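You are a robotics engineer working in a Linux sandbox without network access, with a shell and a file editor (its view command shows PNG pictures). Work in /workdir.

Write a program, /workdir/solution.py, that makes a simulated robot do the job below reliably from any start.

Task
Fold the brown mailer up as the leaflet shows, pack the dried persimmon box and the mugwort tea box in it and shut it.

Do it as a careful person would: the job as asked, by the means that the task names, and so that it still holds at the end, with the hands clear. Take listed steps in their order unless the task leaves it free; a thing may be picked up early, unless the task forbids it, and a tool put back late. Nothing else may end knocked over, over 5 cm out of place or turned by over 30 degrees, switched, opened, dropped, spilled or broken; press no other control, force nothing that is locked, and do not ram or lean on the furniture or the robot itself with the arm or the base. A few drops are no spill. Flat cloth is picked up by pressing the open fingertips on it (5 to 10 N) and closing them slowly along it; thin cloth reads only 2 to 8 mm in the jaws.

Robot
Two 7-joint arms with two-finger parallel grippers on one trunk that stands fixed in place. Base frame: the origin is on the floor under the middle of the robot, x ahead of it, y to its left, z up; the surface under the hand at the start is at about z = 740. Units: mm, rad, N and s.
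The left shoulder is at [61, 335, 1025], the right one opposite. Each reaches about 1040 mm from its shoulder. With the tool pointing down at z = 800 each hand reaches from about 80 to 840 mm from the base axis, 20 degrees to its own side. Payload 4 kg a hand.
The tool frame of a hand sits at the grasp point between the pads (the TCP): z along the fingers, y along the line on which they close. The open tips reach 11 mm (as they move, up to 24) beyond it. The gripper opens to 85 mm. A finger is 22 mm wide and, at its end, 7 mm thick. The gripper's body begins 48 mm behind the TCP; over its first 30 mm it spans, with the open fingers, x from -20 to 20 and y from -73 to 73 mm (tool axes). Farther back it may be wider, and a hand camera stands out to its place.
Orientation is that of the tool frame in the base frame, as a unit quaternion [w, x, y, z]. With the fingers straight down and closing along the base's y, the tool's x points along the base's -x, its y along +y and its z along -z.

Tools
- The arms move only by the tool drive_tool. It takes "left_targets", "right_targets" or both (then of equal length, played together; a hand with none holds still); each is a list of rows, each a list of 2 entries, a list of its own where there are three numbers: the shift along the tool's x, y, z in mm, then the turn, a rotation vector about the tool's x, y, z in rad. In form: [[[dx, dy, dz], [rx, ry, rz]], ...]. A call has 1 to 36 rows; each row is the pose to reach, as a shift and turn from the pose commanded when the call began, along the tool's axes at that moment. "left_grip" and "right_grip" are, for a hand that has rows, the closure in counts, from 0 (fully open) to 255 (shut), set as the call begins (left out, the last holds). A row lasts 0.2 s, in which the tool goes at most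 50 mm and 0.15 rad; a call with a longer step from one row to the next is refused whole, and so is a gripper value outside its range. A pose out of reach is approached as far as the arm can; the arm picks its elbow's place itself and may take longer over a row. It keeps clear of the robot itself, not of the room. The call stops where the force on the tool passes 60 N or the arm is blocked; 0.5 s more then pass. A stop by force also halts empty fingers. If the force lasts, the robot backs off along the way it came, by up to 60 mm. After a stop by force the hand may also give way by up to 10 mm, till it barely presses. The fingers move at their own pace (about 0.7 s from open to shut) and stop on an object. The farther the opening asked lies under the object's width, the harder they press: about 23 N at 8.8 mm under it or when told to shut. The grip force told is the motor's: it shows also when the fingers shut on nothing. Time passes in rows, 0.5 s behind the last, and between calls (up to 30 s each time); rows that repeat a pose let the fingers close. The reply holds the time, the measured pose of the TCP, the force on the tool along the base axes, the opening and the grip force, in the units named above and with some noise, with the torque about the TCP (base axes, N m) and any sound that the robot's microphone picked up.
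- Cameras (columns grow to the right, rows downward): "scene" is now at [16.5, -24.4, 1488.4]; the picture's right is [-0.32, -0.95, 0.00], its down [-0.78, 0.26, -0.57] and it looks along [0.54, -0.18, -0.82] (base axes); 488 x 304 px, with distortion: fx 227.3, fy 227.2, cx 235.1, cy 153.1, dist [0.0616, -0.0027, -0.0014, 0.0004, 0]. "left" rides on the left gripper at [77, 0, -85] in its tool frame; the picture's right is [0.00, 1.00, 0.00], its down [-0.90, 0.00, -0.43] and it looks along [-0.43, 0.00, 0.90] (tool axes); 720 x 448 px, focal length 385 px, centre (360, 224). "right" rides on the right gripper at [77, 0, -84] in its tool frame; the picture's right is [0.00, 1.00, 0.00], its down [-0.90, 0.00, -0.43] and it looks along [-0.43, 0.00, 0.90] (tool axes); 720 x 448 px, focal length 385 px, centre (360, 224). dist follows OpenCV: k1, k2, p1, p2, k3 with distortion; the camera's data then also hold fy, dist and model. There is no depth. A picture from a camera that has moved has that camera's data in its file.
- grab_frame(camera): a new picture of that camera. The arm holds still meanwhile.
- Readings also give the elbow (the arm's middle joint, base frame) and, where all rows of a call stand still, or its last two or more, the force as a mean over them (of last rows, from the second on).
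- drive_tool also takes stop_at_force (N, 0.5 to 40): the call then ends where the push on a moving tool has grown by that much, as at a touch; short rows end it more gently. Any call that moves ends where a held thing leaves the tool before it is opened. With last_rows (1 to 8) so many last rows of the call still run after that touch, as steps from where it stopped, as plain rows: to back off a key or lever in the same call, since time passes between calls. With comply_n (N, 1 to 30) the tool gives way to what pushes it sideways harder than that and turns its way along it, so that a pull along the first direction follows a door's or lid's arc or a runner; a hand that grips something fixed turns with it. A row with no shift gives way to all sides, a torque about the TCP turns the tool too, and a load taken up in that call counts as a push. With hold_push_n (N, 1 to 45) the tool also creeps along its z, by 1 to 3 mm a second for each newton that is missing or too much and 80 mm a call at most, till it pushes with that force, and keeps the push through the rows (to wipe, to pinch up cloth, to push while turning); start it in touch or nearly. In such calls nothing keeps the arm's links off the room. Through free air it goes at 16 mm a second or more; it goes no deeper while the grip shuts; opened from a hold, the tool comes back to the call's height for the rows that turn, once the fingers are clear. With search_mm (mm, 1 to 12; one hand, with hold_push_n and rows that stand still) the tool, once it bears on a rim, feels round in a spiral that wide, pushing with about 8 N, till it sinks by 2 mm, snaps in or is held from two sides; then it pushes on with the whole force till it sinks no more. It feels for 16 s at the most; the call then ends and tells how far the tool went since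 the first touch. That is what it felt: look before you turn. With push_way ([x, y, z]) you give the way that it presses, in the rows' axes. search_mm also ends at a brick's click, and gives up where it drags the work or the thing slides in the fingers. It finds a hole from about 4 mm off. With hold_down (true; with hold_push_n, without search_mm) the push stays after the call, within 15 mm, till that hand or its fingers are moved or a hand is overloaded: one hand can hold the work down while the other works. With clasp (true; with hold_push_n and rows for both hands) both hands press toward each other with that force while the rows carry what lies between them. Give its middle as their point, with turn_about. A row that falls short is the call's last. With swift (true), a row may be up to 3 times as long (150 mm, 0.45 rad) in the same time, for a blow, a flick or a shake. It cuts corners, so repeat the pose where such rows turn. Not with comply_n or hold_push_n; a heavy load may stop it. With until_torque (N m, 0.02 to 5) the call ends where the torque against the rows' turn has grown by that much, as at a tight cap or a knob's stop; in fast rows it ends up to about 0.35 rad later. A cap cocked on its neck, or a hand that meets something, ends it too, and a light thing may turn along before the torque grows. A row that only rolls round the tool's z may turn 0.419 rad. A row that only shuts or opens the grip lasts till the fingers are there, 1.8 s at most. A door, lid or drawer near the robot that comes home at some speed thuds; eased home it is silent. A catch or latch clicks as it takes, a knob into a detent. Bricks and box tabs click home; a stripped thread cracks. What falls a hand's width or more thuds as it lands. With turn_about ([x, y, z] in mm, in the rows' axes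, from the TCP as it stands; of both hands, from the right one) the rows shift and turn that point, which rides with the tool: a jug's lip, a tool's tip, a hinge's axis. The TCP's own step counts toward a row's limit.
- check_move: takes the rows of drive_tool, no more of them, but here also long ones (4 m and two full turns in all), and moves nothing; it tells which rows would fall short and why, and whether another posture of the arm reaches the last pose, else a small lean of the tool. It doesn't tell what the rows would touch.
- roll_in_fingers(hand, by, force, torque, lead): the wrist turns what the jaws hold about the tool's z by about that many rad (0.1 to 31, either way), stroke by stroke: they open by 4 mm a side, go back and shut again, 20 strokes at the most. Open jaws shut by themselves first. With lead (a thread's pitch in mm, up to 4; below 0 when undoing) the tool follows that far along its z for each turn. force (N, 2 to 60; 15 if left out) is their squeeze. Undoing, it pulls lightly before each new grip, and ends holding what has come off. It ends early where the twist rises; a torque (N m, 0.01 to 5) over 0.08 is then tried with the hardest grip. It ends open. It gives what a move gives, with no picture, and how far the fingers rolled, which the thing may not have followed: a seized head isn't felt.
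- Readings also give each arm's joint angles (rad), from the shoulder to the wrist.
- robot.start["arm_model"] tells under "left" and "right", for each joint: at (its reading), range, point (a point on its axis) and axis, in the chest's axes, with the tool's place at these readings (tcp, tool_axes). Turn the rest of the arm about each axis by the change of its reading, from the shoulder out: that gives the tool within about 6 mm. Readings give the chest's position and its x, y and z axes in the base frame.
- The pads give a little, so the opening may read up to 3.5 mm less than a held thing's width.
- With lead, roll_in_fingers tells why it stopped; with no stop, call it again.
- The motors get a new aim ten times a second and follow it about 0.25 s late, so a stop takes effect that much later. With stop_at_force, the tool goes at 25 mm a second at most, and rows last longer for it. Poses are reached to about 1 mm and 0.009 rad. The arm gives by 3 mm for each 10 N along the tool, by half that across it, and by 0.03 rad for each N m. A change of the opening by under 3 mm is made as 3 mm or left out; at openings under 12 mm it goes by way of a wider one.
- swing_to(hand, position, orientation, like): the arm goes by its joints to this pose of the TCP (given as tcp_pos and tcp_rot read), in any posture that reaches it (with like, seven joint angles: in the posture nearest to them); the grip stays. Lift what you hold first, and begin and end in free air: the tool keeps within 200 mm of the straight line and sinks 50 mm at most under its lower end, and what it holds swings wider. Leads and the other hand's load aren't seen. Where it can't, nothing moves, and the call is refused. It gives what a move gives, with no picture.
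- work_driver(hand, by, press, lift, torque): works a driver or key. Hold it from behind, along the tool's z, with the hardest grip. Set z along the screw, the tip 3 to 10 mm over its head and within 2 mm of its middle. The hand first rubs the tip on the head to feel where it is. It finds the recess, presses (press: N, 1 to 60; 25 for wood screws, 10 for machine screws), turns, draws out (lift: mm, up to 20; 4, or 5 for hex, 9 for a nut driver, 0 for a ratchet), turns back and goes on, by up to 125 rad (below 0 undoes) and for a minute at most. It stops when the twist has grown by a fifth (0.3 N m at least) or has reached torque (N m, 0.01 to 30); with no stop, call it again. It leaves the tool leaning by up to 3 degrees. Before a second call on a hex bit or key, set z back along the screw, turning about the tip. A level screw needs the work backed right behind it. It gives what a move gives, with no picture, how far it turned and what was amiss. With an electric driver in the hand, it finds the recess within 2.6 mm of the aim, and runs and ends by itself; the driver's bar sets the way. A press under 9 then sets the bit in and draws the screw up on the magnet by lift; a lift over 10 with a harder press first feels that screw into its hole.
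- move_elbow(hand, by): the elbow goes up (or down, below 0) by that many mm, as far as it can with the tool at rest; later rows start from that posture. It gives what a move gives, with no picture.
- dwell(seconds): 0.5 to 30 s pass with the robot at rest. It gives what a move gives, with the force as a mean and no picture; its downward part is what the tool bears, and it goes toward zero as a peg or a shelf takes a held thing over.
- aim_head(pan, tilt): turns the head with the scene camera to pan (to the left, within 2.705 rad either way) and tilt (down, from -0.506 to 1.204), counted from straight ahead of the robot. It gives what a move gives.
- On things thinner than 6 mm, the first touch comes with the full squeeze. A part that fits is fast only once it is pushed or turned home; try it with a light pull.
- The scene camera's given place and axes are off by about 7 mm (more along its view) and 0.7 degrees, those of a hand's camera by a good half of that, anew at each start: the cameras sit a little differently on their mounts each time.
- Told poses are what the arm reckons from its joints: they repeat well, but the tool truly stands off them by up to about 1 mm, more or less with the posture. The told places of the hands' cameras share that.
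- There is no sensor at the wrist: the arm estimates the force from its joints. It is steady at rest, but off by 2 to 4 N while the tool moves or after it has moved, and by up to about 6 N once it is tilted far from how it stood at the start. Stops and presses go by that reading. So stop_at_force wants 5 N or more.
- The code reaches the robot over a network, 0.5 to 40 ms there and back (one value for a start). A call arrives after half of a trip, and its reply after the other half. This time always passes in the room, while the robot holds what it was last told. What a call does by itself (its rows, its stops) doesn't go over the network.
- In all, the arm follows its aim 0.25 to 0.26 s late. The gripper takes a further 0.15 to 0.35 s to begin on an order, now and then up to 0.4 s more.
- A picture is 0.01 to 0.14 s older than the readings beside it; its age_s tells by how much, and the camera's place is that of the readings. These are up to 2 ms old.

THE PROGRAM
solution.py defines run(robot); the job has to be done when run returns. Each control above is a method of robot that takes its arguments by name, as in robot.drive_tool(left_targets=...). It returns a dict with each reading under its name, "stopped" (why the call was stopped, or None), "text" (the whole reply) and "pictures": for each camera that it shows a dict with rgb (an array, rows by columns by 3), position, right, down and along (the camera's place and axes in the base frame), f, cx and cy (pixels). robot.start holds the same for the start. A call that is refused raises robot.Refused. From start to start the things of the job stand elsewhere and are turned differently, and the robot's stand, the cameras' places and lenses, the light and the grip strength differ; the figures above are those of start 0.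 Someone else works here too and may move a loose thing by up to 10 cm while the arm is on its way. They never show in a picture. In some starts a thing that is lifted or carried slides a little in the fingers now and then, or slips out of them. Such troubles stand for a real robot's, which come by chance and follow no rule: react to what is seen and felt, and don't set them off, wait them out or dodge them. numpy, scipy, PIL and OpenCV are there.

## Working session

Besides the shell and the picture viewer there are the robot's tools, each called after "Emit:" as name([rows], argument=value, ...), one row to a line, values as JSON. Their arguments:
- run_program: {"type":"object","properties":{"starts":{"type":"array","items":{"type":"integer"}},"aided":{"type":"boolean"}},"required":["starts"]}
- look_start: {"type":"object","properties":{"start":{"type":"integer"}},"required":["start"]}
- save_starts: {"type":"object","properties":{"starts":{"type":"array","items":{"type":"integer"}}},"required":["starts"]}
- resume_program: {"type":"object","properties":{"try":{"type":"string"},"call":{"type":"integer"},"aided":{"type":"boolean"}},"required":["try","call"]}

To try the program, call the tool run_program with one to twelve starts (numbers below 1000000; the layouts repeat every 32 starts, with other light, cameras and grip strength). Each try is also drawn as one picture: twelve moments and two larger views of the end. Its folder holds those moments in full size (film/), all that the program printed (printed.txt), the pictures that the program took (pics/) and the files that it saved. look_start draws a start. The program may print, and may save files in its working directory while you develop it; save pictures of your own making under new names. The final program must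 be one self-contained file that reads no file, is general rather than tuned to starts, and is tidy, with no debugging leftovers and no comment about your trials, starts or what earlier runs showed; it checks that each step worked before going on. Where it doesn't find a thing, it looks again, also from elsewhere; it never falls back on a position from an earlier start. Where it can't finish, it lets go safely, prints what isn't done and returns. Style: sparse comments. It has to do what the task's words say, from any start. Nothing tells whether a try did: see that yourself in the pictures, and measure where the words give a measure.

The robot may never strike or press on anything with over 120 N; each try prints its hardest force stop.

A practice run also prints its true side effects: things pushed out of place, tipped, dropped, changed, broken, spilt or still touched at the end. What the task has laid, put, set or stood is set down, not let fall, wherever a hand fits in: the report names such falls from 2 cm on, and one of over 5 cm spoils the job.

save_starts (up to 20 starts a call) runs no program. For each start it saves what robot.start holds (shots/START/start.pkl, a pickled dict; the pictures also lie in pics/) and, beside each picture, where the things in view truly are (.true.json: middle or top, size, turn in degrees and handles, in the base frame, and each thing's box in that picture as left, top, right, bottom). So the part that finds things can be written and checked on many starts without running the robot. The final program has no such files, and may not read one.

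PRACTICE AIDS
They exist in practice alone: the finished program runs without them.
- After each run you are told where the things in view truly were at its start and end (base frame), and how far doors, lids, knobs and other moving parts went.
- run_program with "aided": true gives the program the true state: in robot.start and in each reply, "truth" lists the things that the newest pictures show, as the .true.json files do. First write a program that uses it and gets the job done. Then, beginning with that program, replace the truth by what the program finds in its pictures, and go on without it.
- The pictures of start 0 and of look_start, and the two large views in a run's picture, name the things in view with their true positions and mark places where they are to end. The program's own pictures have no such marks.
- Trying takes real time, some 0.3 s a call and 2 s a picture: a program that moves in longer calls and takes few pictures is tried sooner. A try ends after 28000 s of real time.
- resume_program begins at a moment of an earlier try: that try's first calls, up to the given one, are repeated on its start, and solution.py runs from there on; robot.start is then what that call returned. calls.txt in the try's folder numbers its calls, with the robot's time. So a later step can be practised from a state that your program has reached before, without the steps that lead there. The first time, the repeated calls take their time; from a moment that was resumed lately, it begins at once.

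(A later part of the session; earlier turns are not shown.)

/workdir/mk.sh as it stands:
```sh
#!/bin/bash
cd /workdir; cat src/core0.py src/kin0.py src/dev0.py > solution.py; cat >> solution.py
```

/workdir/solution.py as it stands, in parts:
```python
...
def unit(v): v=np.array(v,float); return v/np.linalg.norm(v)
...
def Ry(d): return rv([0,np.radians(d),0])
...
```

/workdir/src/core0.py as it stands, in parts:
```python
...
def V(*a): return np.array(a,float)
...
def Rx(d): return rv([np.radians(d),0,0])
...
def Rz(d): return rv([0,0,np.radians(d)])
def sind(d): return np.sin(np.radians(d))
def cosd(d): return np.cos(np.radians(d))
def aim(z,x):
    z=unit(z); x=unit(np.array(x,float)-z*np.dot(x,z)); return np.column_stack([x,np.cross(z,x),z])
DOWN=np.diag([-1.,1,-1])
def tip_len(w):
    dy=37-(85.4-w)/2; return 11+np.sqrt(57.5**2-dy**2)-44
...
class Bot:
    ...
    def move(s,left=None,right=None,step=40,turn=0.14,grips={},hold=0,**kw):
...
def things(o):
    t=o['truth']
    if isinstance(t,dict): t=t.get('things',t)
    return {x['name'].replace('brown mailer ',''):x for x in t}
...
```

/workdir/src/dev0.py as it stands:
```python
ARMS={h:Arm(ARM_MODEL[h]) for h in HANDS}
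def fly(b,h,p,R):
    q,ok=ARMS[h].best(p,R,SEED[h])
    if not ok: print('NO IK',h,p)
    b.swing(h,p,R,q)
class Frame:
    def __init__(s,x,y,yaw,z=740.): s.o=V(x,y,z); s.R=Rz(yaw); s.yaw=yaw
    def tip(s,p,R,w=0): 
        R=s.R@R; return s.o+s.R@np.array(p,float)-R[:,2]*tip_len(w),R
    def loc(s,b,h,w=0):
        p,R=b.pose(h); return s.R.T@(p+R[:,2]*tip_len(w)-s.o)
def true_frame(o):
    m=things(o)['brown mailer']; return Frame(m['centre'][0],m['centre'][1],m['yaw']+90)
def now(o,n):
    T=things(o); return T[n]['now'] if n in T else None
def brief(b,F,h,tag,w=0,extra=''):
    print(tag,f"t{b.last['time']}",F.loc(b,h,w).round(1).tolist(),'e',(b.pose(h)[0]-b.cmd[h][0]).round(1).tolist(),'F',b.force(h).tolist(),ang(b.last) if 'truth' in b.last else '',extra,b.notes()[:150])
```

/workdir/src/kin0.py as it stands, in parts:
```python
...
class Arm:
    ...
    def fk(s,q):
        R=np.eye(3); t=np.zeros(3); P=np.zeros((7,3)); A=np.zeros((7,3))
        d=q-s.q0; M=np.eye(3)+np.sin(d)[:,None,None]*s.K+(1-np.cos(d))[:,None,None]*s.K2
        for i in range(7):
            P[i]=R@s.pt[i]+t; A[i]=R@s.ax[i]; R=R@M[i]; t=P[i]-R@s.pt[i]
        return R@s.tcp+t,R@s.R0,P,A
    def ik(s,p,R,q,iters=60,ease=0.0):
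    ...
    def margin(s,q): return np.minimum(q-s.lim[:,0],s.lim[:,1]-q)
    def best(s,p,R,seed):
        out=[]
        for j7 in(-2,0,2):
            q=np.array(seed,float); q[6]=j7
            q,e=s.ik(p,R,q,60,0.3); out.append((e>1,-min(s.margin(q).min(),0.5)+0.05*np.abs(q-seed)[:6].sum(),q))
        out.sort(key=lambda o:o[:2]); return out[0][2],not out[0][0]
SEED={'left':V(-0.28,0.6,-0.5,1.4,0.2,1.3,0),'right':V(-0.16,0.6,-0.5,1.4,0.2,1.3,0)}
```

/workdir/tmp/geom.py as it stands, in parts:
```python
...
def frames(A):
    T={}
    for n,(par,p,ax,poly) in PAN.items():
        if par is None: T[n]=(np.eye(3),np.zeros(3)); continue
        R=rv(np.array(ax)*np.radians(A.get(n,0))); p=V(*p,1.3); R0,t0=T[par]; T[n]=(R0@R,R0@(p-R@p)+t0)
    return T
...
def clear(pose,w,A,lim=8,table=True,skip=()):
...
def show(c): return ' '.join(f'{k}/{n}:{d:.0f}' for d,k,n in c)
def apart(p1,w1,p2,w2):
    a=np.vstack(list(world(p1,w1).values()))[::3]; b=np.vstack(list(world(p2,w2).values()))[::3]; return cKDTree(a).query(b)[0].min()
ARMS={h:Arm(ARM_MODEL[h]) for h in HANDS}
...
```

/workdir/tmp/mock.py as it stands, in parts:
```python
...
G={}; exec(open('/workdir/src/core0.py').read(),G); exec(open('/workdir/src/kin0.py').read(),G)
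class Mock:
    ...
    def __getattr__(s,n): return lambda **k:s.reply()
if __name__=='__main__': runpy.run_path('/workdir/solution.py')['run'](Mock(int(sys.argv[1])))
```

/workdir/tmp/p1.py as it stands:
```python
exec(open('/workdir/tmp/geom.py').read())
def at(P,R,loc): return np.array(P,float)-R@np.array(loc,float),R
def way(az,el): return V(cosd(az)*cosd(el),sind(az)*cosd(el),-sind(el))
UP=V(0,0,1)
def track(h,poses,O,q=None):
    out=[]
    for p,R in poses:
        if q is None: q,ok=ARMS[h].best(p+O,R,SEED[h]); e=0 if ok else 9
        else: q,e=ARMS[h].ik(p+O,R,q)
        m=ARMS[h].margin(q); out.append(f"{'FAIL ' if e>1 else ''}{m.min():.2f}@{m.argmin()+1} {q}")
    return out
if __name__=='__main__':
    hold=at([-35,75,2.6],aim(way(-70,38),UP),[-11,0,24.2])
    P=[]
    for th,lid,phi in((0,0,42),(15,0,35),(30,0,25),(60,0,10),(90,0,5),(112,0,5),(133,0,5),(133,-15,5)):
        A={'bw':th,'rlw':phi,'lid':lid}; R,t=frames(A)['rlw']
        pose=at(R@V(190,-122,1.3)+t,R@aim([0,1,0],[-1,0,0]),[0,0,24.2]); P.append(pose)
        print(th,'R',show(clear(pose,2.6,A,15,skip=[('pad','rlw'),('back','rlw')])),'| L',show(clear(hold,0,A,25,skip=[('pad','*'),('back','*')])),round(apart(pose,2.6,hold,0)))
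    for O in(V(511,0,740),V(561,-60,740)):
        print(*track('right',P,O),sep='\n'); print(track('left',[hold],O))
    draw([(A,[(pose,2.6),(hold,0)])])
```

```bash
cd /workdir; python3 - <<'E'
s=open('src/dev0.py').read()
s=s.replace("def true_frame(o):\n    m=things(o)['brown mailer']; return Frame(m['centre'][0],m['centre'][1],m['yaw']+90)\n",
'''def true_frame(o):
    T=things(o); m=T['brown mailer']; A=[(0,0)]; B=[m['centre'][:2]]
    flat=lambda *n:all(k in T and abs(T[k]['now'])<3 for k in n)
    for n,p in(('front wall',(-59,0)),('back wall',(59,0)),('left outer wall',(0,98.3)),('right outer wall',(0,-98.3))):
        if n in T: A.append(p); B.append(T[n]['pivot'][:2])
    for n,s in(('left',1),('right',-1)):
        if flat(n+' outer wall',n+' wall top'):
            A.append((0,161.3*s)); B.append(T[n+' wall top']['pivot'][:2])
            if n+' inner wall' in T: A.append((0,168.2*s)); B.append(T[n+' inner wall']['pivot'][:2])
    A=np.array(A,float); B=np.array(B,float)
    if len(A)<4: return Frame(m['centre'][0],m['centre'][1],m['yaw']+90)
    a=(A-A.mean(0))@[1,1j]; c=(B-B.mean(0))@[1,1j]; z=(c*a.conj()).sum(); z/=abs(z)
    t=B.mean(0)@[1,1j]-z*(A.mean(0)@[1,1j]); return Frame(t.real,t.imag,np.degrees(np.angle(z)))
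def way(az,el): return V(cosd(az)*cosd(el),sind(az)*cosd(el),-sind(el))
UP=V(0,0,1)
''')
s=s.replace("    def loc(s,b,h,w=0):","    def at(s,p,R,loc):\n        R=s.R@R; return s.o+s.R@np.array(p,float)-R@np.array(loc,float),R\n    def loc(s,b,h,w=0):")
open('src/dev0.py','w').write(s)
E
./mk.sh <<'E'
def run(robot):
    b=Bot(robot); F=true_frame(robot.start); print(F.o,F.yaw)
    RL=Rx(-20)@DOWN
    C=[0,7.5,24.2]
    b.move(left=[F.tip([170,60,120],Rz(0)@DOWN,85)],right=[F.at([192,-165,120],DOWN,C)],grips={'right':255})
    b.move(left=[F.tip([185,35,10],DOWN,85)],right=[F.at([192,-150,10],DOWN,C)])
    b.move(left=[F.tip([185,35,-15],DOWN,85)],right=[F.at([192,-150,0],DOWN,C)],step=5)
    r=54.5-7
    P=lambda a:F.at([192,-87-r*cosd(a),0.5+r*sind(a)],DOWN,C)
    b.move(right=[P(0)],step=3); brief(b,F,'right','edge')
    for a in(10,20,35,50,65):
        b.move(right=[P(a-5),P(a)],step=3); brief(b,F,'right',a)
    b.move(right=[F.at([192,-160,60],DOWN,C)],step=10); brief(b,F,'right','rel')
    b.move(left=[F.tip([185,35,20],DOWN,85),F.tip([0,0,20],DOWN,85)],right=[F.at([0,-240,60],DOWN,C)])
    F=true_frame(b.last); print(F.o,F.yaw)
    b.move(left=[F.tip([0,0,10],DOWN,85)],right=[F.at([0,-240,10],DOWN,C)])
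    b.move(left=[F.tip([0,0,-15],DOWN,85)],right=[F.at([0,-240,0],DOWN,C)],step=5)
    r=65-7
    P=lambda a:F.at([0,-165-r*cosd(a),0.5+r*sind(a)],DOWN,C)
    b.move(right=[P(0)],step=3); brief(b,F,'right','edge')
    for a in(10,20,35,50,65,80):
        b.move(right=[P(a-5),P(a)],step=3); brief(b,F,'right',a)
    b.move(right=[F.at([0,-240,70],DOWN,C)],step=10); brief(b,F,'right','rel')
E
python3 tmp/mock.py 14 >/dev/null
```

```text
!!! call 1 left margin -1.00 joint 4 [783.38 -10.32 871.18] [ 0.26  1.85  0.5   0.03 -0.63  2.04  2.1 ]
!!! call 1 right margin -1.00 joint 4 [ 791.52 -243.72  884.2 ] [ 0.28  1.51 -0.7   0.03  0.9   2.03  3.05]
!!! call 2 left margin -1.00 joint 4 [796.86 -36.17 761.18] [ 0.25  1.2   2.22  0.03 -2.07  1.5  -3.05]
!!! call 2 right margin -1.00 joint 4 [ 792.41 -228.75  774.2 ] [ 0.28  1.58 -1.04  0.03  1.07  1.74  3.05]
!!! call 3 left margin -1.00 joint 4 [796.86 -36.17 736.18] [ 0.27  1.27  2.23  0.03 -2.06  1.48 -3.05]
!!! call 3 right margin -1.00 joint 4 [ 792.41 -228.75  764.2 ] [ 0.04  1.46 -1.07  0.24  1.06  1.57  2.83]
!!! call 4 right margin -1.00 joint 4 [ 793.33 -213.27  764.7 ] [ 0.16  1.52 -1.29  0.03  1.3   1.63  2.92]
!!! call 5 right margin -1.00 joint 4 [ 793.37 -212.55  772.95] [ 0.36  1.5  -1.61  0.03  1.64  1.62  3.05]
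!!! call 6 right margin -1.00 joint 4 [ 793.5  -210.42  780.95] [ 0.11  1.53 -1.98  0.22  1.97  1.7   2.77]
!!! call 7 right margin -1.00 joint 4 [ 793.84 -204.7   791.94] [ 0.16  1.54 -2.71  0.39  2.72  1.84  2.81]
!!! call 8 right margin -1.00 joint 3 [ 794.34 -196.34  801.09] [ 0.21  1.47 -3.04  0.41  3.04  1.79  2.86]
!!! call 9 right margin -1.00 joint 5 [ 794.96 -185.9   807.75] [ 0.23  1.44 -3.04  0.41  3.04  1.77  2.85]
!!! call 10 right margin -1.00 joint 3 [ 791.81 -238.73  824.2 ] [ 0.16  1.45 -3.05  0.05  3.05  1.75  2.92]
!!! call 11 left margin -1.00 joint 4 [610.11 -60.11 771.18] [ 0.99  1.48  1.61  0.84 -1.53  1.66 -3.05]
!!! call 11 right margin -1.00 joint 6 [ 595.4  -307.17  824.2 ] [-0.46  1.68 -2.06  1.46  1.75  2.04  2.15]
!!! call 12 left margin -1.00 joint 7 [610.11 -60.11 761.18] [ 0.99  1.49  1.6   0.85 -1.53  1.65 -3.05]
!!! call 12 right margin 0.03 joint 6 [ 595.4  -307.17  774.2 ] [-0.48  1.76 -2.01  1.49  1.82  1.99  2.16]
!!! call 13 left margin -1.00 joint 7 [610.11 -60.11 736.18] [ 1.    1.52  1.57  0.86 -1.53  1.61 -3.05]
!!! call 13 right margin 0.06 joint 6 [ 595.4  -307.17  764.2 ] [-0.48  1.78 -2.    1.49  1.83  1.97  2.17]
!!! call 14 right margin 0.07 joint 6 [ 596.41 -290.2   764.7 ] [-0.45  1.77 -2.    1.49  1.83  1.97  2.14]
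!!! call 15 right margin 0.06 joint 6 [ 596.46 -289.32  774.77] [-0.44  1.76 -2.01  1.48  1.82  1.98  2.14]
!!! call 16 right margin 0.05 joint 6 [ 596.62 -286.71  784.54] [-0.43  1.74 -2.02  1.48  1.8   1.99  2.13]
!!! call 17 right margin 0.03 joint 6 [ 597.03 -279.73  797.97] [-0.41  1.72 -2.03  1.46  1.79  2.01  2.12]
!!! call 18 right margin 0.02 joint 6 [ 597.64 -269.52  809.13] [-0.39  1.7  -2.04  1.45  1.77  2.02  2.1 ]
!!! call 19 right margin 0.02 joint 6 [ 598.4  -256.77  817.27] [-0.36  1.68 -2.05  1.43  1.76  2.02  2.08]
!!! call 20 right margin 0.02 joint 6 [ 599.26 -242.36  821.82] [-0.33  1.67 -2.05  1.42  1.76  2.02  2.06]
!!! call 21 right margin 0.00 joint 6 [ 595.4  -307.17  834.2 ] [-0.46  1.65 -2.06  1.45  1.73  2.04  2.15]
```

Emit:
run_program(starts=[14], aided=true)

```text
start 14: the program crashed; ended at 3 s after 1 calls; force stops 0; side effects: none; picture: runs/016_start14/film.png
truly, at the start (base frame, mm): brown mailer middle [610.0, -60.0, 741.0], turned -93.0 degrees; dried persimmon box middle [730.0, 345.0, 750.0], turned -90.0 degrees; brown mailer inside top [614.0, -61.0, 743.0], turned -93.0 degrees; mugwort tea box middle [730.0, -325.0, 749.0], turned -90.0 degrees; brown mailer right front ear middle [514.0, -176.0, 741.0], turned to -0.0 degrees (shut 90.0, open 0.0); brown mailer right wall top middle [601.0, -225.0, 741.0], turned to 0.0 degrees (shut 90.0, open 0.0); brown mailer right outer wall middle [603.0, -190.0, 741.0], turned to -0.0 degrees (shut 90.0, open 0.0); brown mailer right inner wall middle [599.0, -259.0, 741.0], turned to 0.0 degrees (shut 90.0, open 0.0); brown mailer front wall middle [520.0, -55.0, 741.0], turned to 0.0 degrees (shut 90.0, open 0.0); brown mailer right back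 ear middle [692.0, -186.0, 741.0], turned to 0.0 degrees (shut 90.0, open 0.0); brown mailer left inner wall middle [622.0, 139.0, 741.0], turned to 0.0 degrees (shut 90.0, open 0.0); brown mailer left front ear middle [528.0, 66.0, 741.0], turned to -0.0 degrees (shut 90.0, open 0.0); brown mailer left wall top middle [620.0, 104.0, 741.0], turned to 0.0 degrees (shut 90.0, open 0.0); brown mailer left outer wall middle [618.0, 69.0, 741.0], turned to -0.0 degrees (shut 90.0, open 0.0); brown mailer back wall middle [701.0, -66.0, 741.0], turned to -0.0 degrees (shut 90.0, open 0.0); brown mailer right lid wing middle [784.0, -181.0, 741.0], turned to 0.0 degrees (shut 90.0, open 0.0)
truly, at the end (base frame, mm): brown mailer middle [610.0, -60.0, 741.0], turned -93.0 degrees; dried persimmon box middle [730.0, 345.0, 750.0], turned -90.0 degrees; brown mailer inside top [614.0, -61.0, 743.0], turned -93.0 degrees; mugwort tea box middle [730.0, -325.0, 749.0], turned -90.0 degrees; brown mailer left back ear middle [706.0, 55.0, 741.0], turned to 0.0 degrees (shut 90.0, open 0.0); brown mailer right back ear middle [692.0, -186.0, 741.0], turned to 0.0 degrees (shut 90.0, open 0.0); brown mailer right lid wing middle [784.0, -181.0, 741.0], turned to 0.0 degrees (shut 90.0, open 0.0); brown mailer left lid wing middle [796.0, 39.0, 741.0], turned to 0.0 degrees (shut 90.0, open 0.0); brown mailer left outer wall middle [618.0, 69.0, 741.0], turned to -0.0 degrees (shut 90.0, open 0.0); brown mailer left wall top middle [620.0, 104.0, 741.0], turned to 0.0 degrees (shut 90.0, open 0.0); brown mailer back wall middle [701.0, -66.0, 741.0], turned to -0.0 degrees (shut 90.0, open 0.0); brown mailer left inner wall middle [622.0, 139.0, 741.0], turned to 0.0 degrees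 (shut 90.0, open 0.0); brown mailer right wall top middle [601.0, -225.0, 741.0], turned to 0.0 degrees (shut 90.0, open 0.0); brown mailer right inner wall middle [599.0, -259.0, 741.0], turned to 0.0 degrees (shut 90.0, open 0.0); brown mailer lid middle [789.0, -71.0, 741.0], turned to -0.0 degrees (shut 90.0, open 0.0); brown mailer right outer wall middle [603.0, -190.0, 741.0], turned to -0.0 degrees (shut 90.0, open 0.0)
truly, parts that move: brown mailer right front ear turns from 90 (shut) to 0 (open) degrees: -0 at the start, -0 to -0 on the way, -0 at the end; brown mailer right wall top turns from 90 (shut) to 0 (open) degrees: 0 at the start, 0 to 0 on the way, 0 at the end; brown mailer right outer wall turns from 90 (shut) to 0 (open) degrees: -0 at the start, -0 to -0 on the way, -0 at the end; brown mailer right inner wall turns from 90 (shut) to 0 (open) degrees: 0 at the start, 0 to 0 on the way, 0 at the end; brown mailer front wall turns from 90 (shut) to 0 (open) degrees: 0 at the start, 0 to 0 on the way, 0 at the end; brown mailer right back ear turns from 90 (shut) to 0 (open) degrees: 0 at the start, 0 to 0 on the way, 0 at the end; brown mailer left inner wall turns from 90 (shut) to 0 (open) degrees: 0 at the start, 0 to 0 on the way, 0 at the end; brown mailer left front ear turns from 90 (shut) to 0 (open) degrees: -0 at the start, -0 to -0 on the way, -0 at the end
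[610.11111111 -60.11111111 740.        ] -3.40834226883213
SHORT t3.1 | l [711.7 49.3 909.4] e[-71.7 59.6 38.2] a0.8 F[-0.8 0.1 -0.2] o85.3 | r [739.1 -238.2 907.8] e[-52.4 5.5 23.6] a0.7 F[-0.6 -1.0 -0.4] o0.0 left hand out of reach, approached as far as the arm can: row 9 (row 9: joint 4 at its end (1 is at the shoulder); short by 25.0 mm and 0.0 rad)
Traceback (most recent call last):
  File "solution.py", line 148, in run
    b.move(left=[F.tip([170,60,120],Rz(0)@DOWN,85)],right=[F.at([192,-165,120],DOWN,C)],grips={'right':255})
    ~~~~~~^^^^^^^^^^^^^^^^^^^^^^^^^^^^^^^^^^^^^^^^^^^^^^^^^^^^^^^^^^^^^^^^^^^^^^^^^^^^^^^^^^^^^^^^^^^^^^^^^^
  File "solution.py", line 55, in move
    s.log('SHORT'); raise Short(notes)
                    ^^^^^^^^^^^^^^^^^^
<run_path>.Short: left hand out of reach, approached as far as the arm can: row 9 (row 9: joint 4 at its end (1 is at the shoulder); short by 25.0 mm and 0.0 rad)
```

```bash
cd /workdir; ./mk.sh <<'E'
def drag(b,G):
    for k in range(4):
        F=true_frame(b.last); print('pose',F.o,F.yaw)
        if np.linalg.norm(F.o-G.o)<4 and abs(F.yaw-G.yaw)<1 or k==3: return F
        P=V(30,0,0); d=(G.tip(P,DOWN,85)[0]-F.tip(P,DOWN,85)[0]); 
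        b.move(right=[F.tip(P+[0,0,60 if k==0 else 12],DOWN,85),F.tip(P+[0,0,10],DOWN,85)]); b.move(right=[F.tip(P+[0,0,-7],DOWN,85)],step=6)
        p,R=G.tip(P+[0,0,-7],DOWN,85)
        b.move(right=[(p+unit(d)*4+d*0.04,R),(p+d*0.04,R)],step=10); brief(b,G,'right','drag',85)
        b.move(right=[(p+[0,0,20],R)])
def run(robot):
    b=Bot(robot); F=drag(b,Frame(545,-20,0))
    RL=Ry(-20)@DOWN; RR=Ry(-10)@DOWN
    C=[11,7.5,24.2]
    b.move(right=[F.tip([100,-150,100],DOWN)],grips={'right':255})
    b.move(left=[F.at([185,35,120],RL,[11,0,11])],right=[F.at([185,-165,120],RR,C)])
    b.move(left=[F.at([185,35,10],RL,[11,0,11])],right=[F.at([185,-150,10],RR,C)])
    b.move(left=[F.at([185,35,-15],RL,[11,0,11])],right=[F.at([185,-150,0],RR,C)],step=5)
    r=54.5-7
    P=lambda a:F.at([185,-87-r*cosd(a),0.5+r*sind(a)],RR,C)
    b.move(right=[P(0)],step=3); brief(b,F,'right','edge')
    for a in(10,20,35,50,65):
        b.move(right=[P(a-5),P(a)],step=3); brief(b,F,'right',a)
    b.move(right=[F.at([185,-160,60],RR,C)],step=10); brief(b,F,'right','rel'); C=[0,7.5,24.2]
    b.move(left=[F.at([185,35,30],RL,[11,0,11]),F.tip([0,0,30],DOWN,85)],right=[F.at([0,-240,60],DOWN,C)])
    F=true_frame(b.last); print(F.o,F.yaw)
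    b.move(left=[F.tip([0,0,10],DOWN,85)],right=[F.at([0,-240,10],DOWN,C)])
    b.move(left=[F.tip([0,0,-15],DOWN,85)],right=[F.at([0,-240,0],DOWN,C)],step=5)
    r=65-7
    P=lambda a:F.at([0,-165-r*cosd(a),0.5+r*sind(a)],DOWN,C)
    b.move(right=[P(0)],step=3); brief(b,F,'right','edge')
    for a in(10,20,35,50,65,80):
        b.move(right=[P(a-5),P(a)],step=3); brief(b,F,'right',a)
    b.move(right=[F.at([0,-240,70],DOWN,C)],step=10); brief(b,F,'right','rel')
E
python3 - <<'E'
s=open('/workdir/tmp/mock.py').read()
s=s.replace("if __name__=='__main__': runpy.run_path('/workdir/solution.py')['run'](Mock(int(sys.argv[1])))",
'''if __name__=='__main__':
    ns={'__name__':'sol'}; exec(open('/workdir/solution.py').read(),ns); m=Mock(int(sys.argv[1]))
    if len(sys.argv)>2:
        x,y=map(float,sys.argv[2:4]); ns['true_frame']=lambda o:ns['Frame'](x,y,0)
    ns['run'](m)''')
open('/workdir/tmp/mock.py','w').write(s)
E
python3 tmp/mock.py 14 545 -20 2>&1 >/dev/null | head -8
```

```text
(no output)
```

Emit:
run_program(starts=[14], aided=true)

```text
start 14: the program ran to its end; ended at 53 s after 34 calls; force stops 0; side effects: parcel is still touched; picture: runs/017_start14/film.png
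truly, at the start (base frame, mm): brown mailer middle [610.0, -60.0, 741.0], turned -93.0 degrees; dried persimmon box middle [730.0, 345.0, 750.0], turned -90.0 degrees; brown mailer inside top [614.0, -61.0, 743.0], turned -93.0 degrees; mugwort tea box middle [730.0, -325.0, 749.0], turned -90.0 degrees; brown mailer right front ear middle [514.0, -176.0, 741.0], turned to -0.0 degrees (shut 90.0, open 0.0); brown mailer right wall top middle [601.0, -225.0, 741.0], turned to 0.0 degrees (shut 90.0, open 0.0); brown mailer right outer wall middle [603.0, -190.0, 741.0], turned to -0.0 degrees (shut 90.0, open 0.0); brown mailer right inner wall middle [599.0, -259.0, 741.0], turned to 0.0 degrees (shut 90.0, open 0.0); brown mailer front wall middle [520.0, -55.0, 741.0], turned to 0.0 degrees (shut 90.0, open 0.0); brown mailer right back ear middle [692.0, -186.0, 741.0], turned to 0.0 degrees (shut 90.0, open 0.0); brown mailer left inner wall middle [622.0, 139.0, 741.0], turned to 0.0 degrees (shut 90.0, open 0.0); brown mailer left front ear middle [528.0, 66.0, 741.0], turned to -0.0 degrees (shut 90.0, open 0.0); brown mailer left wall top middle [620.0, 104.0, 741.0], turned to 0.0 degrees (shut 90.0, open 0.0); brown mailer left outer wall middle [618.0, 69.0, 741.0], turned to -0.0 degrees (shut 90.0, open 0.0); brown mailer back wall middle [701.0, -66.0, 741.0], turned to -0.0 degrees (shut 90.0, open 0.0); brown mailer right lid wing middle [784.0, -181.0, 741.0], turned to 0.0 degrees (shut 90.0, open 0.0)
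truly, at the end (base frame, mm): brown mailer middle [549.0, -21.0, 741.0], turned -93.0 degrees; dried persimmon box middle [730.0, 345.0, 750.0], turned -90.0 degrees; brown mailer inside top [553.0, -22.0, 743.0], turned -93.0 degrees; mugwort tea box middle [730.0, -325.0, 749.0], turned -90.0 degrees; brown mailer back wall middle [640.0, -26.0, 741.0], turned to 0.0 degrees (shut 90.0, open 0.0); brown mailer front wall middle [459.0, -17.0, 742.0], turned to 0.2 degrees (shut 90.0, open 0.0); brown mailer right inner wall middle [538.0, -220.0, 742.0], turned to -0.0 degrees (shut 90.0, open 0.0); brown mailer right wall top middle [540.0, -186.0, 742.0], turned to -0.0 degrees (shut 90.0, open 0.0); brown mailer right outer wall middle [542.0, -151.0, 742.0], turned to 0.0 degrees (shut 90.0, open 0.0); brown mailer left outer wall middle [556.0, 109.0, 742.0], turned to 0.0 degrees (shut 90.0, open 0.0); brown mailer right back ear middle [632.0, -147.0, 742.0], turned to 0.0 degrees (shut 90.0, open 0.0); brown mailer right front ear middle [454.0, -138.0, 742.0], turned to 0.0 degrees (shut 90.0, open 0.0); brown mailer left back ear middle [645.0, 95.0, 742.0], turned to 0.4 degrees (shut 90.0, open 0.0); brown mailer left front ear middle [466.0, 104.0, 742.0], turned to 0.3 degrees (shut 90.0, open 0.0); brown mailer left wall top middle [558.0, 143.0, 742.0], turned to -0.0 degrees (shut 90.0, open 0.0); brown mailer lid middle [728.0, -31.0, 742.0], turned to -0.0 degrees (shut 90.0, open 0.0)
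truly, parts that move: brown mailer right front ear turns from 90 (shut) to 0 (open) degrees: -0 at the start, -0 to -0 on the way, 0 at the end; brown mailer right wall top turns from 90 (shut) to 0 (open) degrees: 0 at the start, 0 to 0 on the way, -0 at the end; brown mailer right outer wall turns from 90 (shut) to 0 (open) degrees: -0 at the start, -0 to 0.2 on the way, 0 at the end; brown mailer right inner wall turns from 90 (shut) to 0 (open) degrees: 0 at the start, 0 to 0 on the way, -0 at the end; brown mailer front wall turns from 90 (shut) to 0 (open) degrees: 0 at the start, 0 to 0.2 on the way, 0.2 at the end; brown mailer right back ear turns from 90 (shut) to 0 (open) degrees: 0 at the start, 0 to 0 on the way, 0 at the end; brown mailer left inner wall turns from 90 (shut) to 0 (open) degrees: 0 at the start, 0 to 0 on the way, 0 at the end; brown mailer left front ear turns from 90 (shut) to 0 (open) degrees: -0 at the start, -0 to 0.4 on the way, 0.3 at the end
pose [610.11111111 -60.11111111 740.        ] -3.40834226883213
drag t6.5 [29.7, 2.1, 0.8] e [2.2, 0.4, 7.8] F [-1.6, -0.9, 11.7]  M[554.0, -27.0, 741.0] -94.0 0  
pose [554.         -27.28571429 740.        ] -4.236519253849407
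drag t10.3 [32.7, -0.1, 1.4] e [3.0, -0.4, 8.4] F [-2.2, -2.6, 12.1]  M[550.0, -22.0, 741.0] -94.0 0  
pose [548.85714286 -21.85714286 740.        ] -3.409714893793624
drag t13.9 [32.8, -0.6, 1.5] e [2.9, -0.6, 8.5] F [-0.7, -2.5, 13.7]  M[548.0, -21.0, 741.0] -93.0 0  
pose [547.57142857 -20.14285714 740.        ] -3.104534834705488
edge t23.9 [196.3, -148.2, 2.0] e [0.2, -6.0, -0.3] F [-1.4, -5.8, 0.1]  M[550.0, -21.0, 742.0] -93.0 0  
10 t25.2 [196.2, -147.4, 9.9] e [0.1, -5.9, -0.7] F [-2.5, -5.9, -0.6] rlw=9 M[550.0, -21.0, 742.0] -93.0 0  
20 t26.5 [196.3, -145.4, 18.3] e [0.2, -6.0, -0.3] F [-2.0, -6.6, -0.6] rlw=18 M[550.0, -21.0, 742.0] -93.0 0  
35 t28.0 [196.5, -138.4, 30.7] e [0.4, -4.9, 1.0] F [-2.1, -5.5, 0.8] rlw=33 M[550.0, -21.0, 742.0] -93.0 0  
50 t29.5 [196.6, -129.5, 41.2] e [0.6, -4.3, 2.4] F [-3.1, -5.4, 2.6] rlw=47 M[550.0, -21.0, 742.0] -93.0 0  
65 t31.0 [196.4, -117.7, 49.0] e [0.4, -3.1, 3.5] F [-4.0, -5.1, 4.1] rlw=63 M[550.0, -21.0, 742.0] -93.0 0  
rel t33.5 [196.7, -167.1, 62.0] e [0.9, 0.4, 0.2] F [-1.0, -0.8, 0.0] rlw=28 M[550.0, -21.0, 742.0] -93.0 0  
[548.25621899 -21.00545384 740.        ] -3.0842038140580534
edge t41.0 [0.9, -230.9, 2.2] e [0.7, -0.3, 1.7] F [-0.2, -2.5, 2.0]  M[549.0, -21.0, 741.0] -93.0 0  
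10 t42.5 [0.2, -229.6, 11.6] e [0.1, 0.1, 1.0] F [0.6, 0.6, -0.8]  M[549.0, -21.0, 741.0] -93.0 0  
20 t44.0 [0.1, -227.1, 21.0] e [-0.0, -0.0, 0.7] F [-1.0, -0.6, -0.6]  M[549.0, -21.0, 741.0] -93.0 0  
35 t46.4 [0.1, -220.0, 34.0] e [-0.0, 0.1, 0.2] F [-1.0, 0.8, 1.6]  M[549.0, -21.0, 741.0] -93.0 0  
50 t48.1 [0.7, -209.7, 44.7] e [0.5, 0.2, -0.2] F [-0.7, -1.0, 0.4]  M[549.0, -21.0, 741.0] -93.0 0  
65 t49.8 [0.1, -197.0, 53.2] e [0.0, 0.1, 0.1] F [-1.4, -2.1, 0.7]  M[549.0, -21.0, 741.0] -93.0 0  
80 t51.5 [0.2, -182.5, 57.6] e [0.1, 0.1, -0.0] F [-2.3, -1.0, 0.5]  M[549.0, -21.0, 741.0] -93.0 0  
rel t53.4 [-0.5, -248.3, 70.2] e [-0.6, -0.7, 0.2] F [0.2, -0.2, 0.7]  M[549.0, -21.0, 741.0] -93.0 0
```

```bash
cd /workdir; ls runs/017_start14/film; cat runs/017_start14/calls.txt | tr '\n' ';'
```

```text
00_0s.png
01_6s.png
02_12s.png
03_19s.png
04_25s.png
05_31s.png
06_31s.png
07_37s.png
08_42s.png
09_48s.png
10_53s.png
11_53s.png
1 2.6 s drive_tool;2 3.7 s drive_tool;3 6.5 s drive_tool;4 7.2 s drive_tool;5 8.1 s drive_tool;6 9.2 s drive_tool;7 10.3 s drive_tool;8 11.0 s drive_tool;9 11.9 s drive_tool;10 13.0 s drive_tool;11 13.9 s drive_tool;12 14.6 s drive_tool;13 16.1 s drive_tool;14 19.4 s drive_tool;15 20.7 s drive_tool;16 22.2 s drive_tool;17 23.9 s drive_tool;18 25.2 s drive_tool;19 26.5 s drive_tool;20 28.0 s drive_tool;21 29.5 s drive_tool;22 31.0 s drive_tool;23 33.5 s drive_tool;24 36.9 s drive_tool;25 37.8 s drive_tool;26 39.3 s drive_tool;27 41.0 s drive_tool;28 42.5 s drive_tool;29 44.0 s drive_tool;30 46.4 s drive_tool;31 48.1 s drive_tool;32 49.8 s drive_tool;33 51.5 s drive_tool;34 53.4 s drive_tool;
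```

View /workdir/runs/017_start14/film.png

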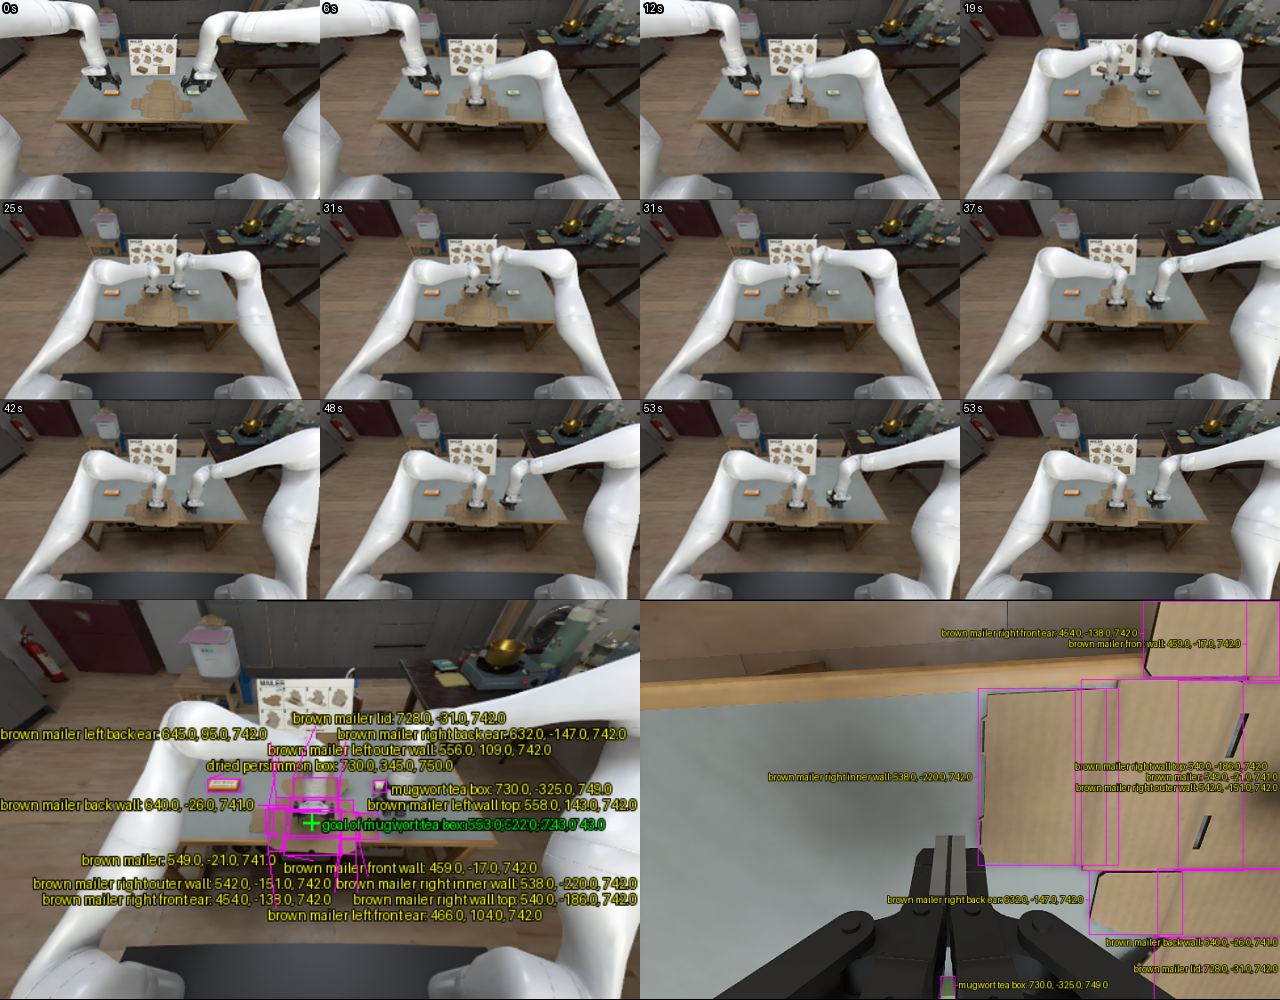

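```bash
cd /workdir; cat > tmp/p2.py <<'E'
exec(open('/workdir/tmp/p1.py').read().split("if __name__")[0])
def low(P,R,w=0):
    T=tip_len(w); c=min(([sx*11,sy*(w/2+7.5),T] for sx in(1,-1) for sy in(1,-1)),key=lambda c:(R@c)[2])
    p=np.array(P,float)-R@V(0,0,T); p[2]=P[2]-(R@c)[2]; return p,R
def mind(pose,w,As,skip=()):
    c=sorted(sum((clear(pose,w,A,40,skip=skip) for A in As),[])); return c[0] if c else (40,'','')
if __name__=='__main__':
    As=[{'bw':136,'lid':10},{'bw':125,'lid':10}]
    res=[]
    for X,Y in((-25,50),(-35,50),(-25,75),(-30,20)):
      for az in(-90,-70,-50,-30,0):
        for el in(30,36,44):
          for roll in(-40,-20,0,20):
            R=aim(way(az,el),UP)@Rz(roll); pose=low([X,Y,2.6],R)
            c=mind(pose,0,As,[('pad','floor'),('back','floor'),('pad','table'),('back','table')])
            if c[0]>9: res.append((c[0],X,Y,az,el,roll,c[1:],pose))
    res.sort(key=lambda r:-r[0])
    for r in res[:25]: print(round(r[0]),r[1:7],track('left',[r[7]],V(500,-20,740))[0])
E
time python3 tmp/p2.py
```

```text
15 (-25, 75, -30, 36, -20, ('cam', 'llw')) 0.01@4 [ 0.16  1.23 -0.64  2.52 -0.26 -1.52  0.23]
14 (-25, 75, -30, 30, -20, ('block', 'table')) FAIL 0.00@4 [ 0.18  1.37 -0.6   2.53 -0.13 -1.75  0.24]
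12 (-35, 50, -30, 30, -40, ('link-', 'table')) 0.01@4 [ 0.34  1.32 -0.54  2.52 -0.23 -1.74 -0.26]
12 (-25, 75, -50, 30, 0, ('link-', 'llw')) 0.06@4 [-0.18  1.27 -0.5   2.47  0.41 -1.21  0.77]
11 (-25, 75, -50, 30, -20, ('cam', 'llw')) 0.06@4 [-0.25  1.31 -0.59  2.47  0.36 -1.17  0.53]
real	0m12.560s
user	0m12.433s
sys	0m0.229s
```

```bash
cd /workdir; cat > tmp/p3.py <<'E'
exec(open('/workdir/tmp/p2.py').read().split("if __name__")[0])
As=[{'bw':136,'lid':10},{'bw':125,'lid':10}]
res=[]
for X,Y in((-42,78),(-46,70)):
  for az in(-90,-75,-60,-45):
    for el in(32,40,48,56):
      for roll in(-120,-90,-60,-30,0,30,60,90):
        R=aim(way(az,el),UP)@Rz(roll); pose=low([X,Y,2.6],R)
        c=mind(pose,0,As,[('pad','floor'),('back','floor'),('pad','table'),('back','table')])
        if c[0]>7: res.append((c[0],X,Y,az,el,roll,c[1:],pose))
res.sort(key=lambda r:-r[0])
for r in res[:22]: print(round(r[0]),r[1:7],track('left',[r[7]],V(505,-20,740))[0])
E
time python3 tmp/p3.py
```

```text
Traceback (most recent call last):
  File "/workdir/tmp/p3.py", line 1, in <module>
    exec(open('/workdir/tmp/p2.py').read().split("if __name__")[0])
    ~~~~^^^^^^^^^^^^^^^^^^^^^^^^^^^^^^^^^^^^^^^^^^^^^^^^^^^^^^^^^^^
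  File "<string>", line 1
    exec(open('/workdir/tmp/p1.py').read().split("
                                                 ^
SyntaxError: unterminated string literal (detected at line 1)

real	0m0.048s
user	0m0.036s
sys	0m0.012s
```

```bash
cd /workdir; cat > tmp/g.py <<'E'
exec(open('/workdir/tmp/geom.py').read())
def at(P,R,loc): return np.array(P,float)-R@np.array(loc,float),R
def way(az,el): return V(cosd(az)*cosd(el),sind(az)*cosd(el),-sind(el))
UP=V(0,0,1)
def track(h,poses,O,q=None):
    out=[]
    for p,R in poses:
        if q is None: q,ok=ARMS[h].best(p+O,R,SEED[h]); e=0 if ok else 9
        else: q,e=ARMS[h].ik(p+O,R,q)
        m=ARMS[h].margin(q); out.append(f"{'FAIL ' if e>1 else ''}{m.min():.2f}@{m.argmin()+1} {q}")
    return out
def low(P,R,w=0):
    T=tip_len(w); c=min(([sx*11,sy*(w/2+7.5),T] for sx in(1,-1) for sy in(1,-1)),key=lambda c:(R@c)[2])
    p=np.array(P,float)-R@V(0,0,T); p[2]=P[2]-(R@c)[2]; return p,R
def mind(pose,w,As,skip=()):
    c=sorted(sum((clear(pose,w,A,40,skip=skip) for A in As),[])); return c[0] if c else (40,'','')
E
sed -i "1s|.*|exec(open('/workdir/tmp/g.py').read())|" tmp/p3.py; time python3 tmp/p3.py
```

```text
19 (-42, 78, -45, 32, 0, ('cam', 'tf')) FAIL 0.00@4 [-0.04  1.26 -0.47  2.53  0.25 -1.39  0.71]
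16 (-42, 78, -45, 32, -30, ('link-', 'table')) FAIL 0.00@4 [-0.14  1.32 -0.61  2.53  0.2  -1.35  0.34]
15 (-46, 70, -45, 32, 0, ('cam', 'tf')) FAIL 0.00@4 [ 0.    1.26 -0.47  2.53  0.23 -1.42  0.69]
14 (-46, 70, -45, 32, -30, ('cam', 'llw')) FAIL 0.00@4 [-0.1   1.32 -0.6   2.53  0.18 -1.38  0.32]
13 (-42, 78, -45, 40, -30, ('cam', 'llw')) 0.03@4 [-0.02  1.09 -0.54  2.5   0.06 -1.1   0.15]
13 (-42, 78, -60, 32, -30, ('cam', 'llw')) 0.13@4 [-0.46  1.3  -0.73  2.4   0.41 -0.78  0.51]
12 (-42, 78, -60, 32, 0, ('link-', 'llw')) 0.13@4 [-0.34  1.22 -0.57  2.4   0.57 -0.87  0.81]
12 (-46, 70, -45, 40, -30, ('cam', 'llw')) 0.02@4 [ 0.02  1.08 -0.53  2.51  0.04 -1.13  0.12]
10 (-46, 70, -60, 32, 0, ('link-', 'llw')) 0.12@4 [-0.3   1.21 -0.55  2.41  0.55 -0.9   0.8 ]
9 (-46, 70, -60, 32, -30, ('cam', 'llw')) 0.12@4 [-0.42  1.3  -0.72  2.41  0.4  -0.82  0.5 ]
8 (-42, 78, -75, 32, -30, ('link+', 'llw')) 0.34@4 [-0.68  1.4  -0.96  2.19  0.34 -0.19  0.82]
8 (-46, 70, -75, 32, -30, ('link+', 'llw')) 0.33@4 [-0.65  1.4  -0.95  2.2   0.36 -0.22  0.79]
7 (-42, 78, -60, 40, -30, ('link-', 'llw')) 0.15@4 [-0.34  1.13 -0.71  2.38  0.25 -0.67  0.42]
7 (-46, 70, -60, 40, -30, ('link-', 'llw')) 0.15@4 [-0.3   1.12 -0.7   2.39  0.24 -0.7   0.4 ]
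real	0m12.834s
user	0m12.938s
sys	0m0.092s
```

```bash
cd /workdir; cat > tmp/p4.py <<'E'
exec(open('/workdir/tmp/g.py').read())
for lean in(30,38,45):
    hold=at([-35,10,2.6],Ry(-lean)@DOWN,[11,0,11])
    print(lean,[show(clear(hold,85,{'bw':134,'lid':l},25,table=False,skip=[('pad','*'),('back','floor')])[:2]) for l in(8,-10,-25)],track('left',[hold],V(500,-20,740)),track('left',[hold],V(545,-20,740)))
hold=at([-35,10,2.6],Ry(-38)@DOWN,[11,0,11])
for cam,yaw in((-1,0),(1,0),(1,-15),(-1,15)):
    P=[]
    for th,lid,phi in((0,0,32),(15,0,25),(30,0,15),(60,-5,0),(90,-15,0),(112,-25,-5),(133,-30,-10),(80,-15,0)):
        A={'bw':th,'rlw':phi,'lid':lid}; R,t=frames(A)['rlw']
        pose=at(R@V(190,-118,1.3)+t,R@Rz(yaw)@aim([0,1,0],[cam,0,0]),[0,0,24.2]); P.append(pose)
        if th in(0,15,133): print(th,'R',show(clear(pose,2.6,A,25,skip=[('pad','rlw'),('back','rlw')])),round(apart(pose,2.6,hold,85)))
    for O in(V(500,-20,740),V(545,0,740)): print(*[s for i,s in enumerate(track('right',P,O)) if i in(0,3,6)],sep='\n')
    print()
E
python3 tmp/p4.py
```

```text
30 ['palm/lid:-1 base/tf:-1', 'block/lid:-1 wrist/tf:-1', 'block/lid:11 block/tf:18'] ['0.60@4 [ 0.61  0.88 -0.46  1.93  1.6   0.74  0.83]'] ['0.70@4 [ 0.55  0.9  -0.46  1.83  1.56  0.71  0.98]']
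38 ['base/tf:-1 block/lid:-1', 'block/lid:4 block/tf:5', ''] ['0.53@4 [ 0.75  0.89 -0.36  2.    1.79  0.81  0.55]'] ['0.62@4 [ 0.68  0.91 -0.35  1.91  1.78  0.76  0.66]']
45 ['base/tf:-1 block/lid:-1', 'block/lid:16 block/tf:19', ''] ['0.48@4 [ 0.87  0.93 -0.27  2.05  1.89  0.91  0.34]'] ['0.56@4 [ 0.79  0.94 -0.26  1.97  1.92  0.86  0.43]']
0 R back-/table:9 pad-/table:10 link-/table:11 link-/rlw:18 link+/rlw:18 pad+/table:19 204
15 R link+/rlw:18 link-/rlw:18 link-/table:25 197
133 R link+/rlw:18 link-/rlw:18 cam/table:21 86
0.62@7 [-0.13  1.28  0.01  1.03 -1.07  1.3  -2.43]
0.54@6 [-0.4   1.4  -0.33  1.18 -1.11  1.5  -1.26]
0.62@6 [-0.51  1.31 -0.42  1.49 -0.88  1.42 -0.31]
0.46@7 [-0.09  1.38  0.04  0.76 -1.08  1.37 -2.59]
0.50@6 [-0.32  1.45 -0.3   0.98 -1.16  1.54 -1.38]
0.56@6 [-0.41  1.34 -0.37  1.33 -0.95  1.49 -0.38]

0 R back+/table:9 pad+/table:10 link+/table:11 link+/rlw:18 link-/rlw:18 pad-/table:19 208
15 R link-/rlw:18 link+/rlw:18 link+/table:25 204
133 R link-/rlw:18 link+/rlw:18 85
0.82@2 [-0.39  1.38 -0.65  1.01 -0.41  1.06  0.42]
0.52@2 [-0.69  1.68 -1.12  1.17 -0.31  1.14  1.47]
0.47@2 [-0.85  1.73 -1.25  1.47 -0.    1.09  2.15]
0.71@4 [-0.28  1.46 -0.64  0.74 -0.39  1.18  0.33]
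0.51@2 [-0.56  1.69 -1.1   0.96 -0.36  1.23  1.44]
0.49@2 [-0.73  1.71 -1.23  1.31 -0.08  1.15  2.18]

0 R link+/table:7 back+/table:8 pad+/table:9 link-/rlw:14 link+/rlw:14 pad-/table:17 194
15 R link-/rlw:14 link+/rlw:14 link+/table:16 186
133 R wrist/table:-6 link+/rlw:14 link-/rlw:14 block/table:24 83
0.98@2 [-0.4   1.22 -0.47  1.43 -1.    0.73  0.93]
0.52@2 [-0.68  1.68 -0.85  1.28 -0.81  1.2   1.88]
0.47@2 [-0.7   1.72 -0.95  1.29 -0.43  1.39  2.52]
0.93@2 [-0.31  1.27 -0.44  1.24 -0.95  0.78  0.79]
0.49@2 [-0.57  1.71 -0.88  1.1  -0.82  1.23  1.8 ]
0.46@2 [-0.59  1.74 -0.97  1.11 -0.47  1.45  2.47]

0 R link-/table:7 back-/table:8 pad-/table:9 link+/rlw:13 link-/rlw:13 pad+/table:17 210
15 R link+/rlw:13 link-/rlw:13 205
133 R link+/rlw:13 link-/rlw:13 88
0.23@7 [-0.12  1.58 -0.08  0.3  -0.85  1.74 -2.83]
0.54@6 [-0.36  1.33 -0.36  1.03 -0.87  1.5  -1.48]
0.88@4 [-0.58  1.14 -0.53  1.65 -0.78  1.12 -0.42]
FAIL 0.00@4 [ 0.    1.89 -0.54  0.03 -0.53  2.04 -3.05]
0.59@6 [-0.39  1.5  -0.76  0.76 -0.51  1.45 -1.75]
0.84@2 [-0.68  1.36 -0.96  1.48 -0.33  0.97 -0.83]
```

```bash
cd /workdir; cat > tmp/p5.py <<'E'
exec(open('/workdir/tmp/g.py').read())
def scan(h,p,R):
    A=ARMS[h]; lim=A.lim.copy(); A.lim[6]=[-9,9]; out=[]
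    q0,_=A.best(p,R,SEED[h])
    for sgn in(-1,1):
        q=q0.copy()
        for k in range(40):
            q,e=A.ik(p,R,q); 
            if e>1: break
            pp,RR,P,Ax=A.fk(q); out.append((sgn*k,P[3].copy(),q.copy()))
            J=np.vstack([np.cross(Ax,pp-P).T/300,Ax.T]); n=np.linalg.svd(J)[2][-1]
            n*=np.sign(n@prev) if k else sgn*np.sign(n[2]); prev=n; q=q+n*0.08
    A.lim[:]=lim; out.sort(key=lambda o:o[0]); return [o for o in out if o[1][2]>1130]
if __name__=='__main__':
  for O in(V(500,-20,740),V(545,-20,740)):
    for t in(0,15,25,40,55):
        p,R=at(O+V(0,-85,45),Rx(t)@DOWN,[0,0,15]); o=scan('right',p,R)
        print(t,' '.join(f"({e[1]:.0f},{e[2]:.0f}):{q[6]%6.283:.2f}" for k,e,q in o[::5]))
E
python3 tmp/p5.py
```

```text
0 (-416,1131):1.71 (-400,1197):1.79 (-372,1251):1.90 (-337,1290):2.04 (-299,1315):2.21 (-270,1328):2.35 (-233,1337):2.54 (-197,1339):2.73 (-160,1335):2.92 (-121,1324):3.10 (-80,1302):3.27 (-36,1268):3.41 (4,1219):3.53
15 (-493,1141):1.82 (-471,1207):1.93 (-439,1257):2.08 (-404,1292):2.26 (-369,1316):2.47 (-342,1329):2.64 (-309,1340):2.86 (-275,1346):3.07 (-238,1347):3.27 (-197,1342):3.44 (-152,1329):3.59 (-102,1304):3.71 (-53,1263):3.80
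25 (-537,1138):1.94 (-513,1200):2.08 (-482,1246):2.26 (-451,1277):2.48 (-427,1296):2.67 (-397,1313):2.90 (-366,1327):3.13 (-332,1336):3.35 (-293,1342):3.55 (-248,1341):3.70 (-199,1331):3.83 (-147,1310):3.92
40 (-583,1139):2.32 (-560,1183):2.54 (-537,1215):2.78 (-514,1239):3.03 (-489,1260):3.28 (-460,1279):3.52 (-432,1293):3.70 (-389,1308):3.89 (-338,1316):4.03 (-284,1314):4.13 (-226,1301):4.19 (-168,1274):4.23 (-113,1229):4.24 (-68,1168):4.23
55 (-603,1132):3.18 (-584,1160):3.43 (-560,1187):3.68 (-529,1215):3.91 (-495,1236):4.06 (-444,1257):4.22 (-385,1268):4.32 (-323,1267):4.38 (-260,1251):4.41 (-199,1219):4.42 (-144,1169):4.41
0 (-406,1140):1.86 (-387,1199):1.94 (-357,1247):2.06 (-322,1280):2.20 (-292,1299):2.33 (-254,1313):2.50 (-216,1319):2.68 (-178,1318):2.85 (-139,1309):3.03 (-97,1291):3.19 (-56,1261):3.34 (-16,1218):3.46
15 (-480,1142):1.97 (-458,1202):2.08 (-427,1248):2.23 (-392,1281):2.41 (-363,1299):2.57 (-328,1315):2.77 (-291,1325):2.97 (-253,1329):3.16 (-212,1326):3.33 (-168,1315):3.49 (-121,1293):3.61 (-73,1257):3.71
25 (-523,1136):2.09 (-500,1193):2.23 (-470,1236):2.41 (-438,1267):2.62 (-412,1286):2.80 (-378,1303):3.01 (-343,1316):3.23 (-303,1323):3.42 (-259,1323):3.58 (-212,1316):3.71 (-161,1297):3.82 (-109,1263):3.89
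40 (-567,1135):2.47 (-545,1178):2.68 (-520,1211):2.91 (-492,1237):3.14 (-462,1259):3.37 (-425,1278):3.59 (-391,1290):3.74 (-343,1299):3.89 (-289,1298):4.00 (-233,1286):4.07 (-177,1260):4.12 (-125,1217):4.13 (-82,1159):4.12
55 (-585,1130):3.23 (-562,1162):3.46 (-532,1192):3.69 (-494,1219):3.89 (-456,1237):4.02 (-402,1252):4.15 (-343,1255):4.23 (-283,1244):4.28 (-223,1218):4.30 (-169,1176):4.29
```

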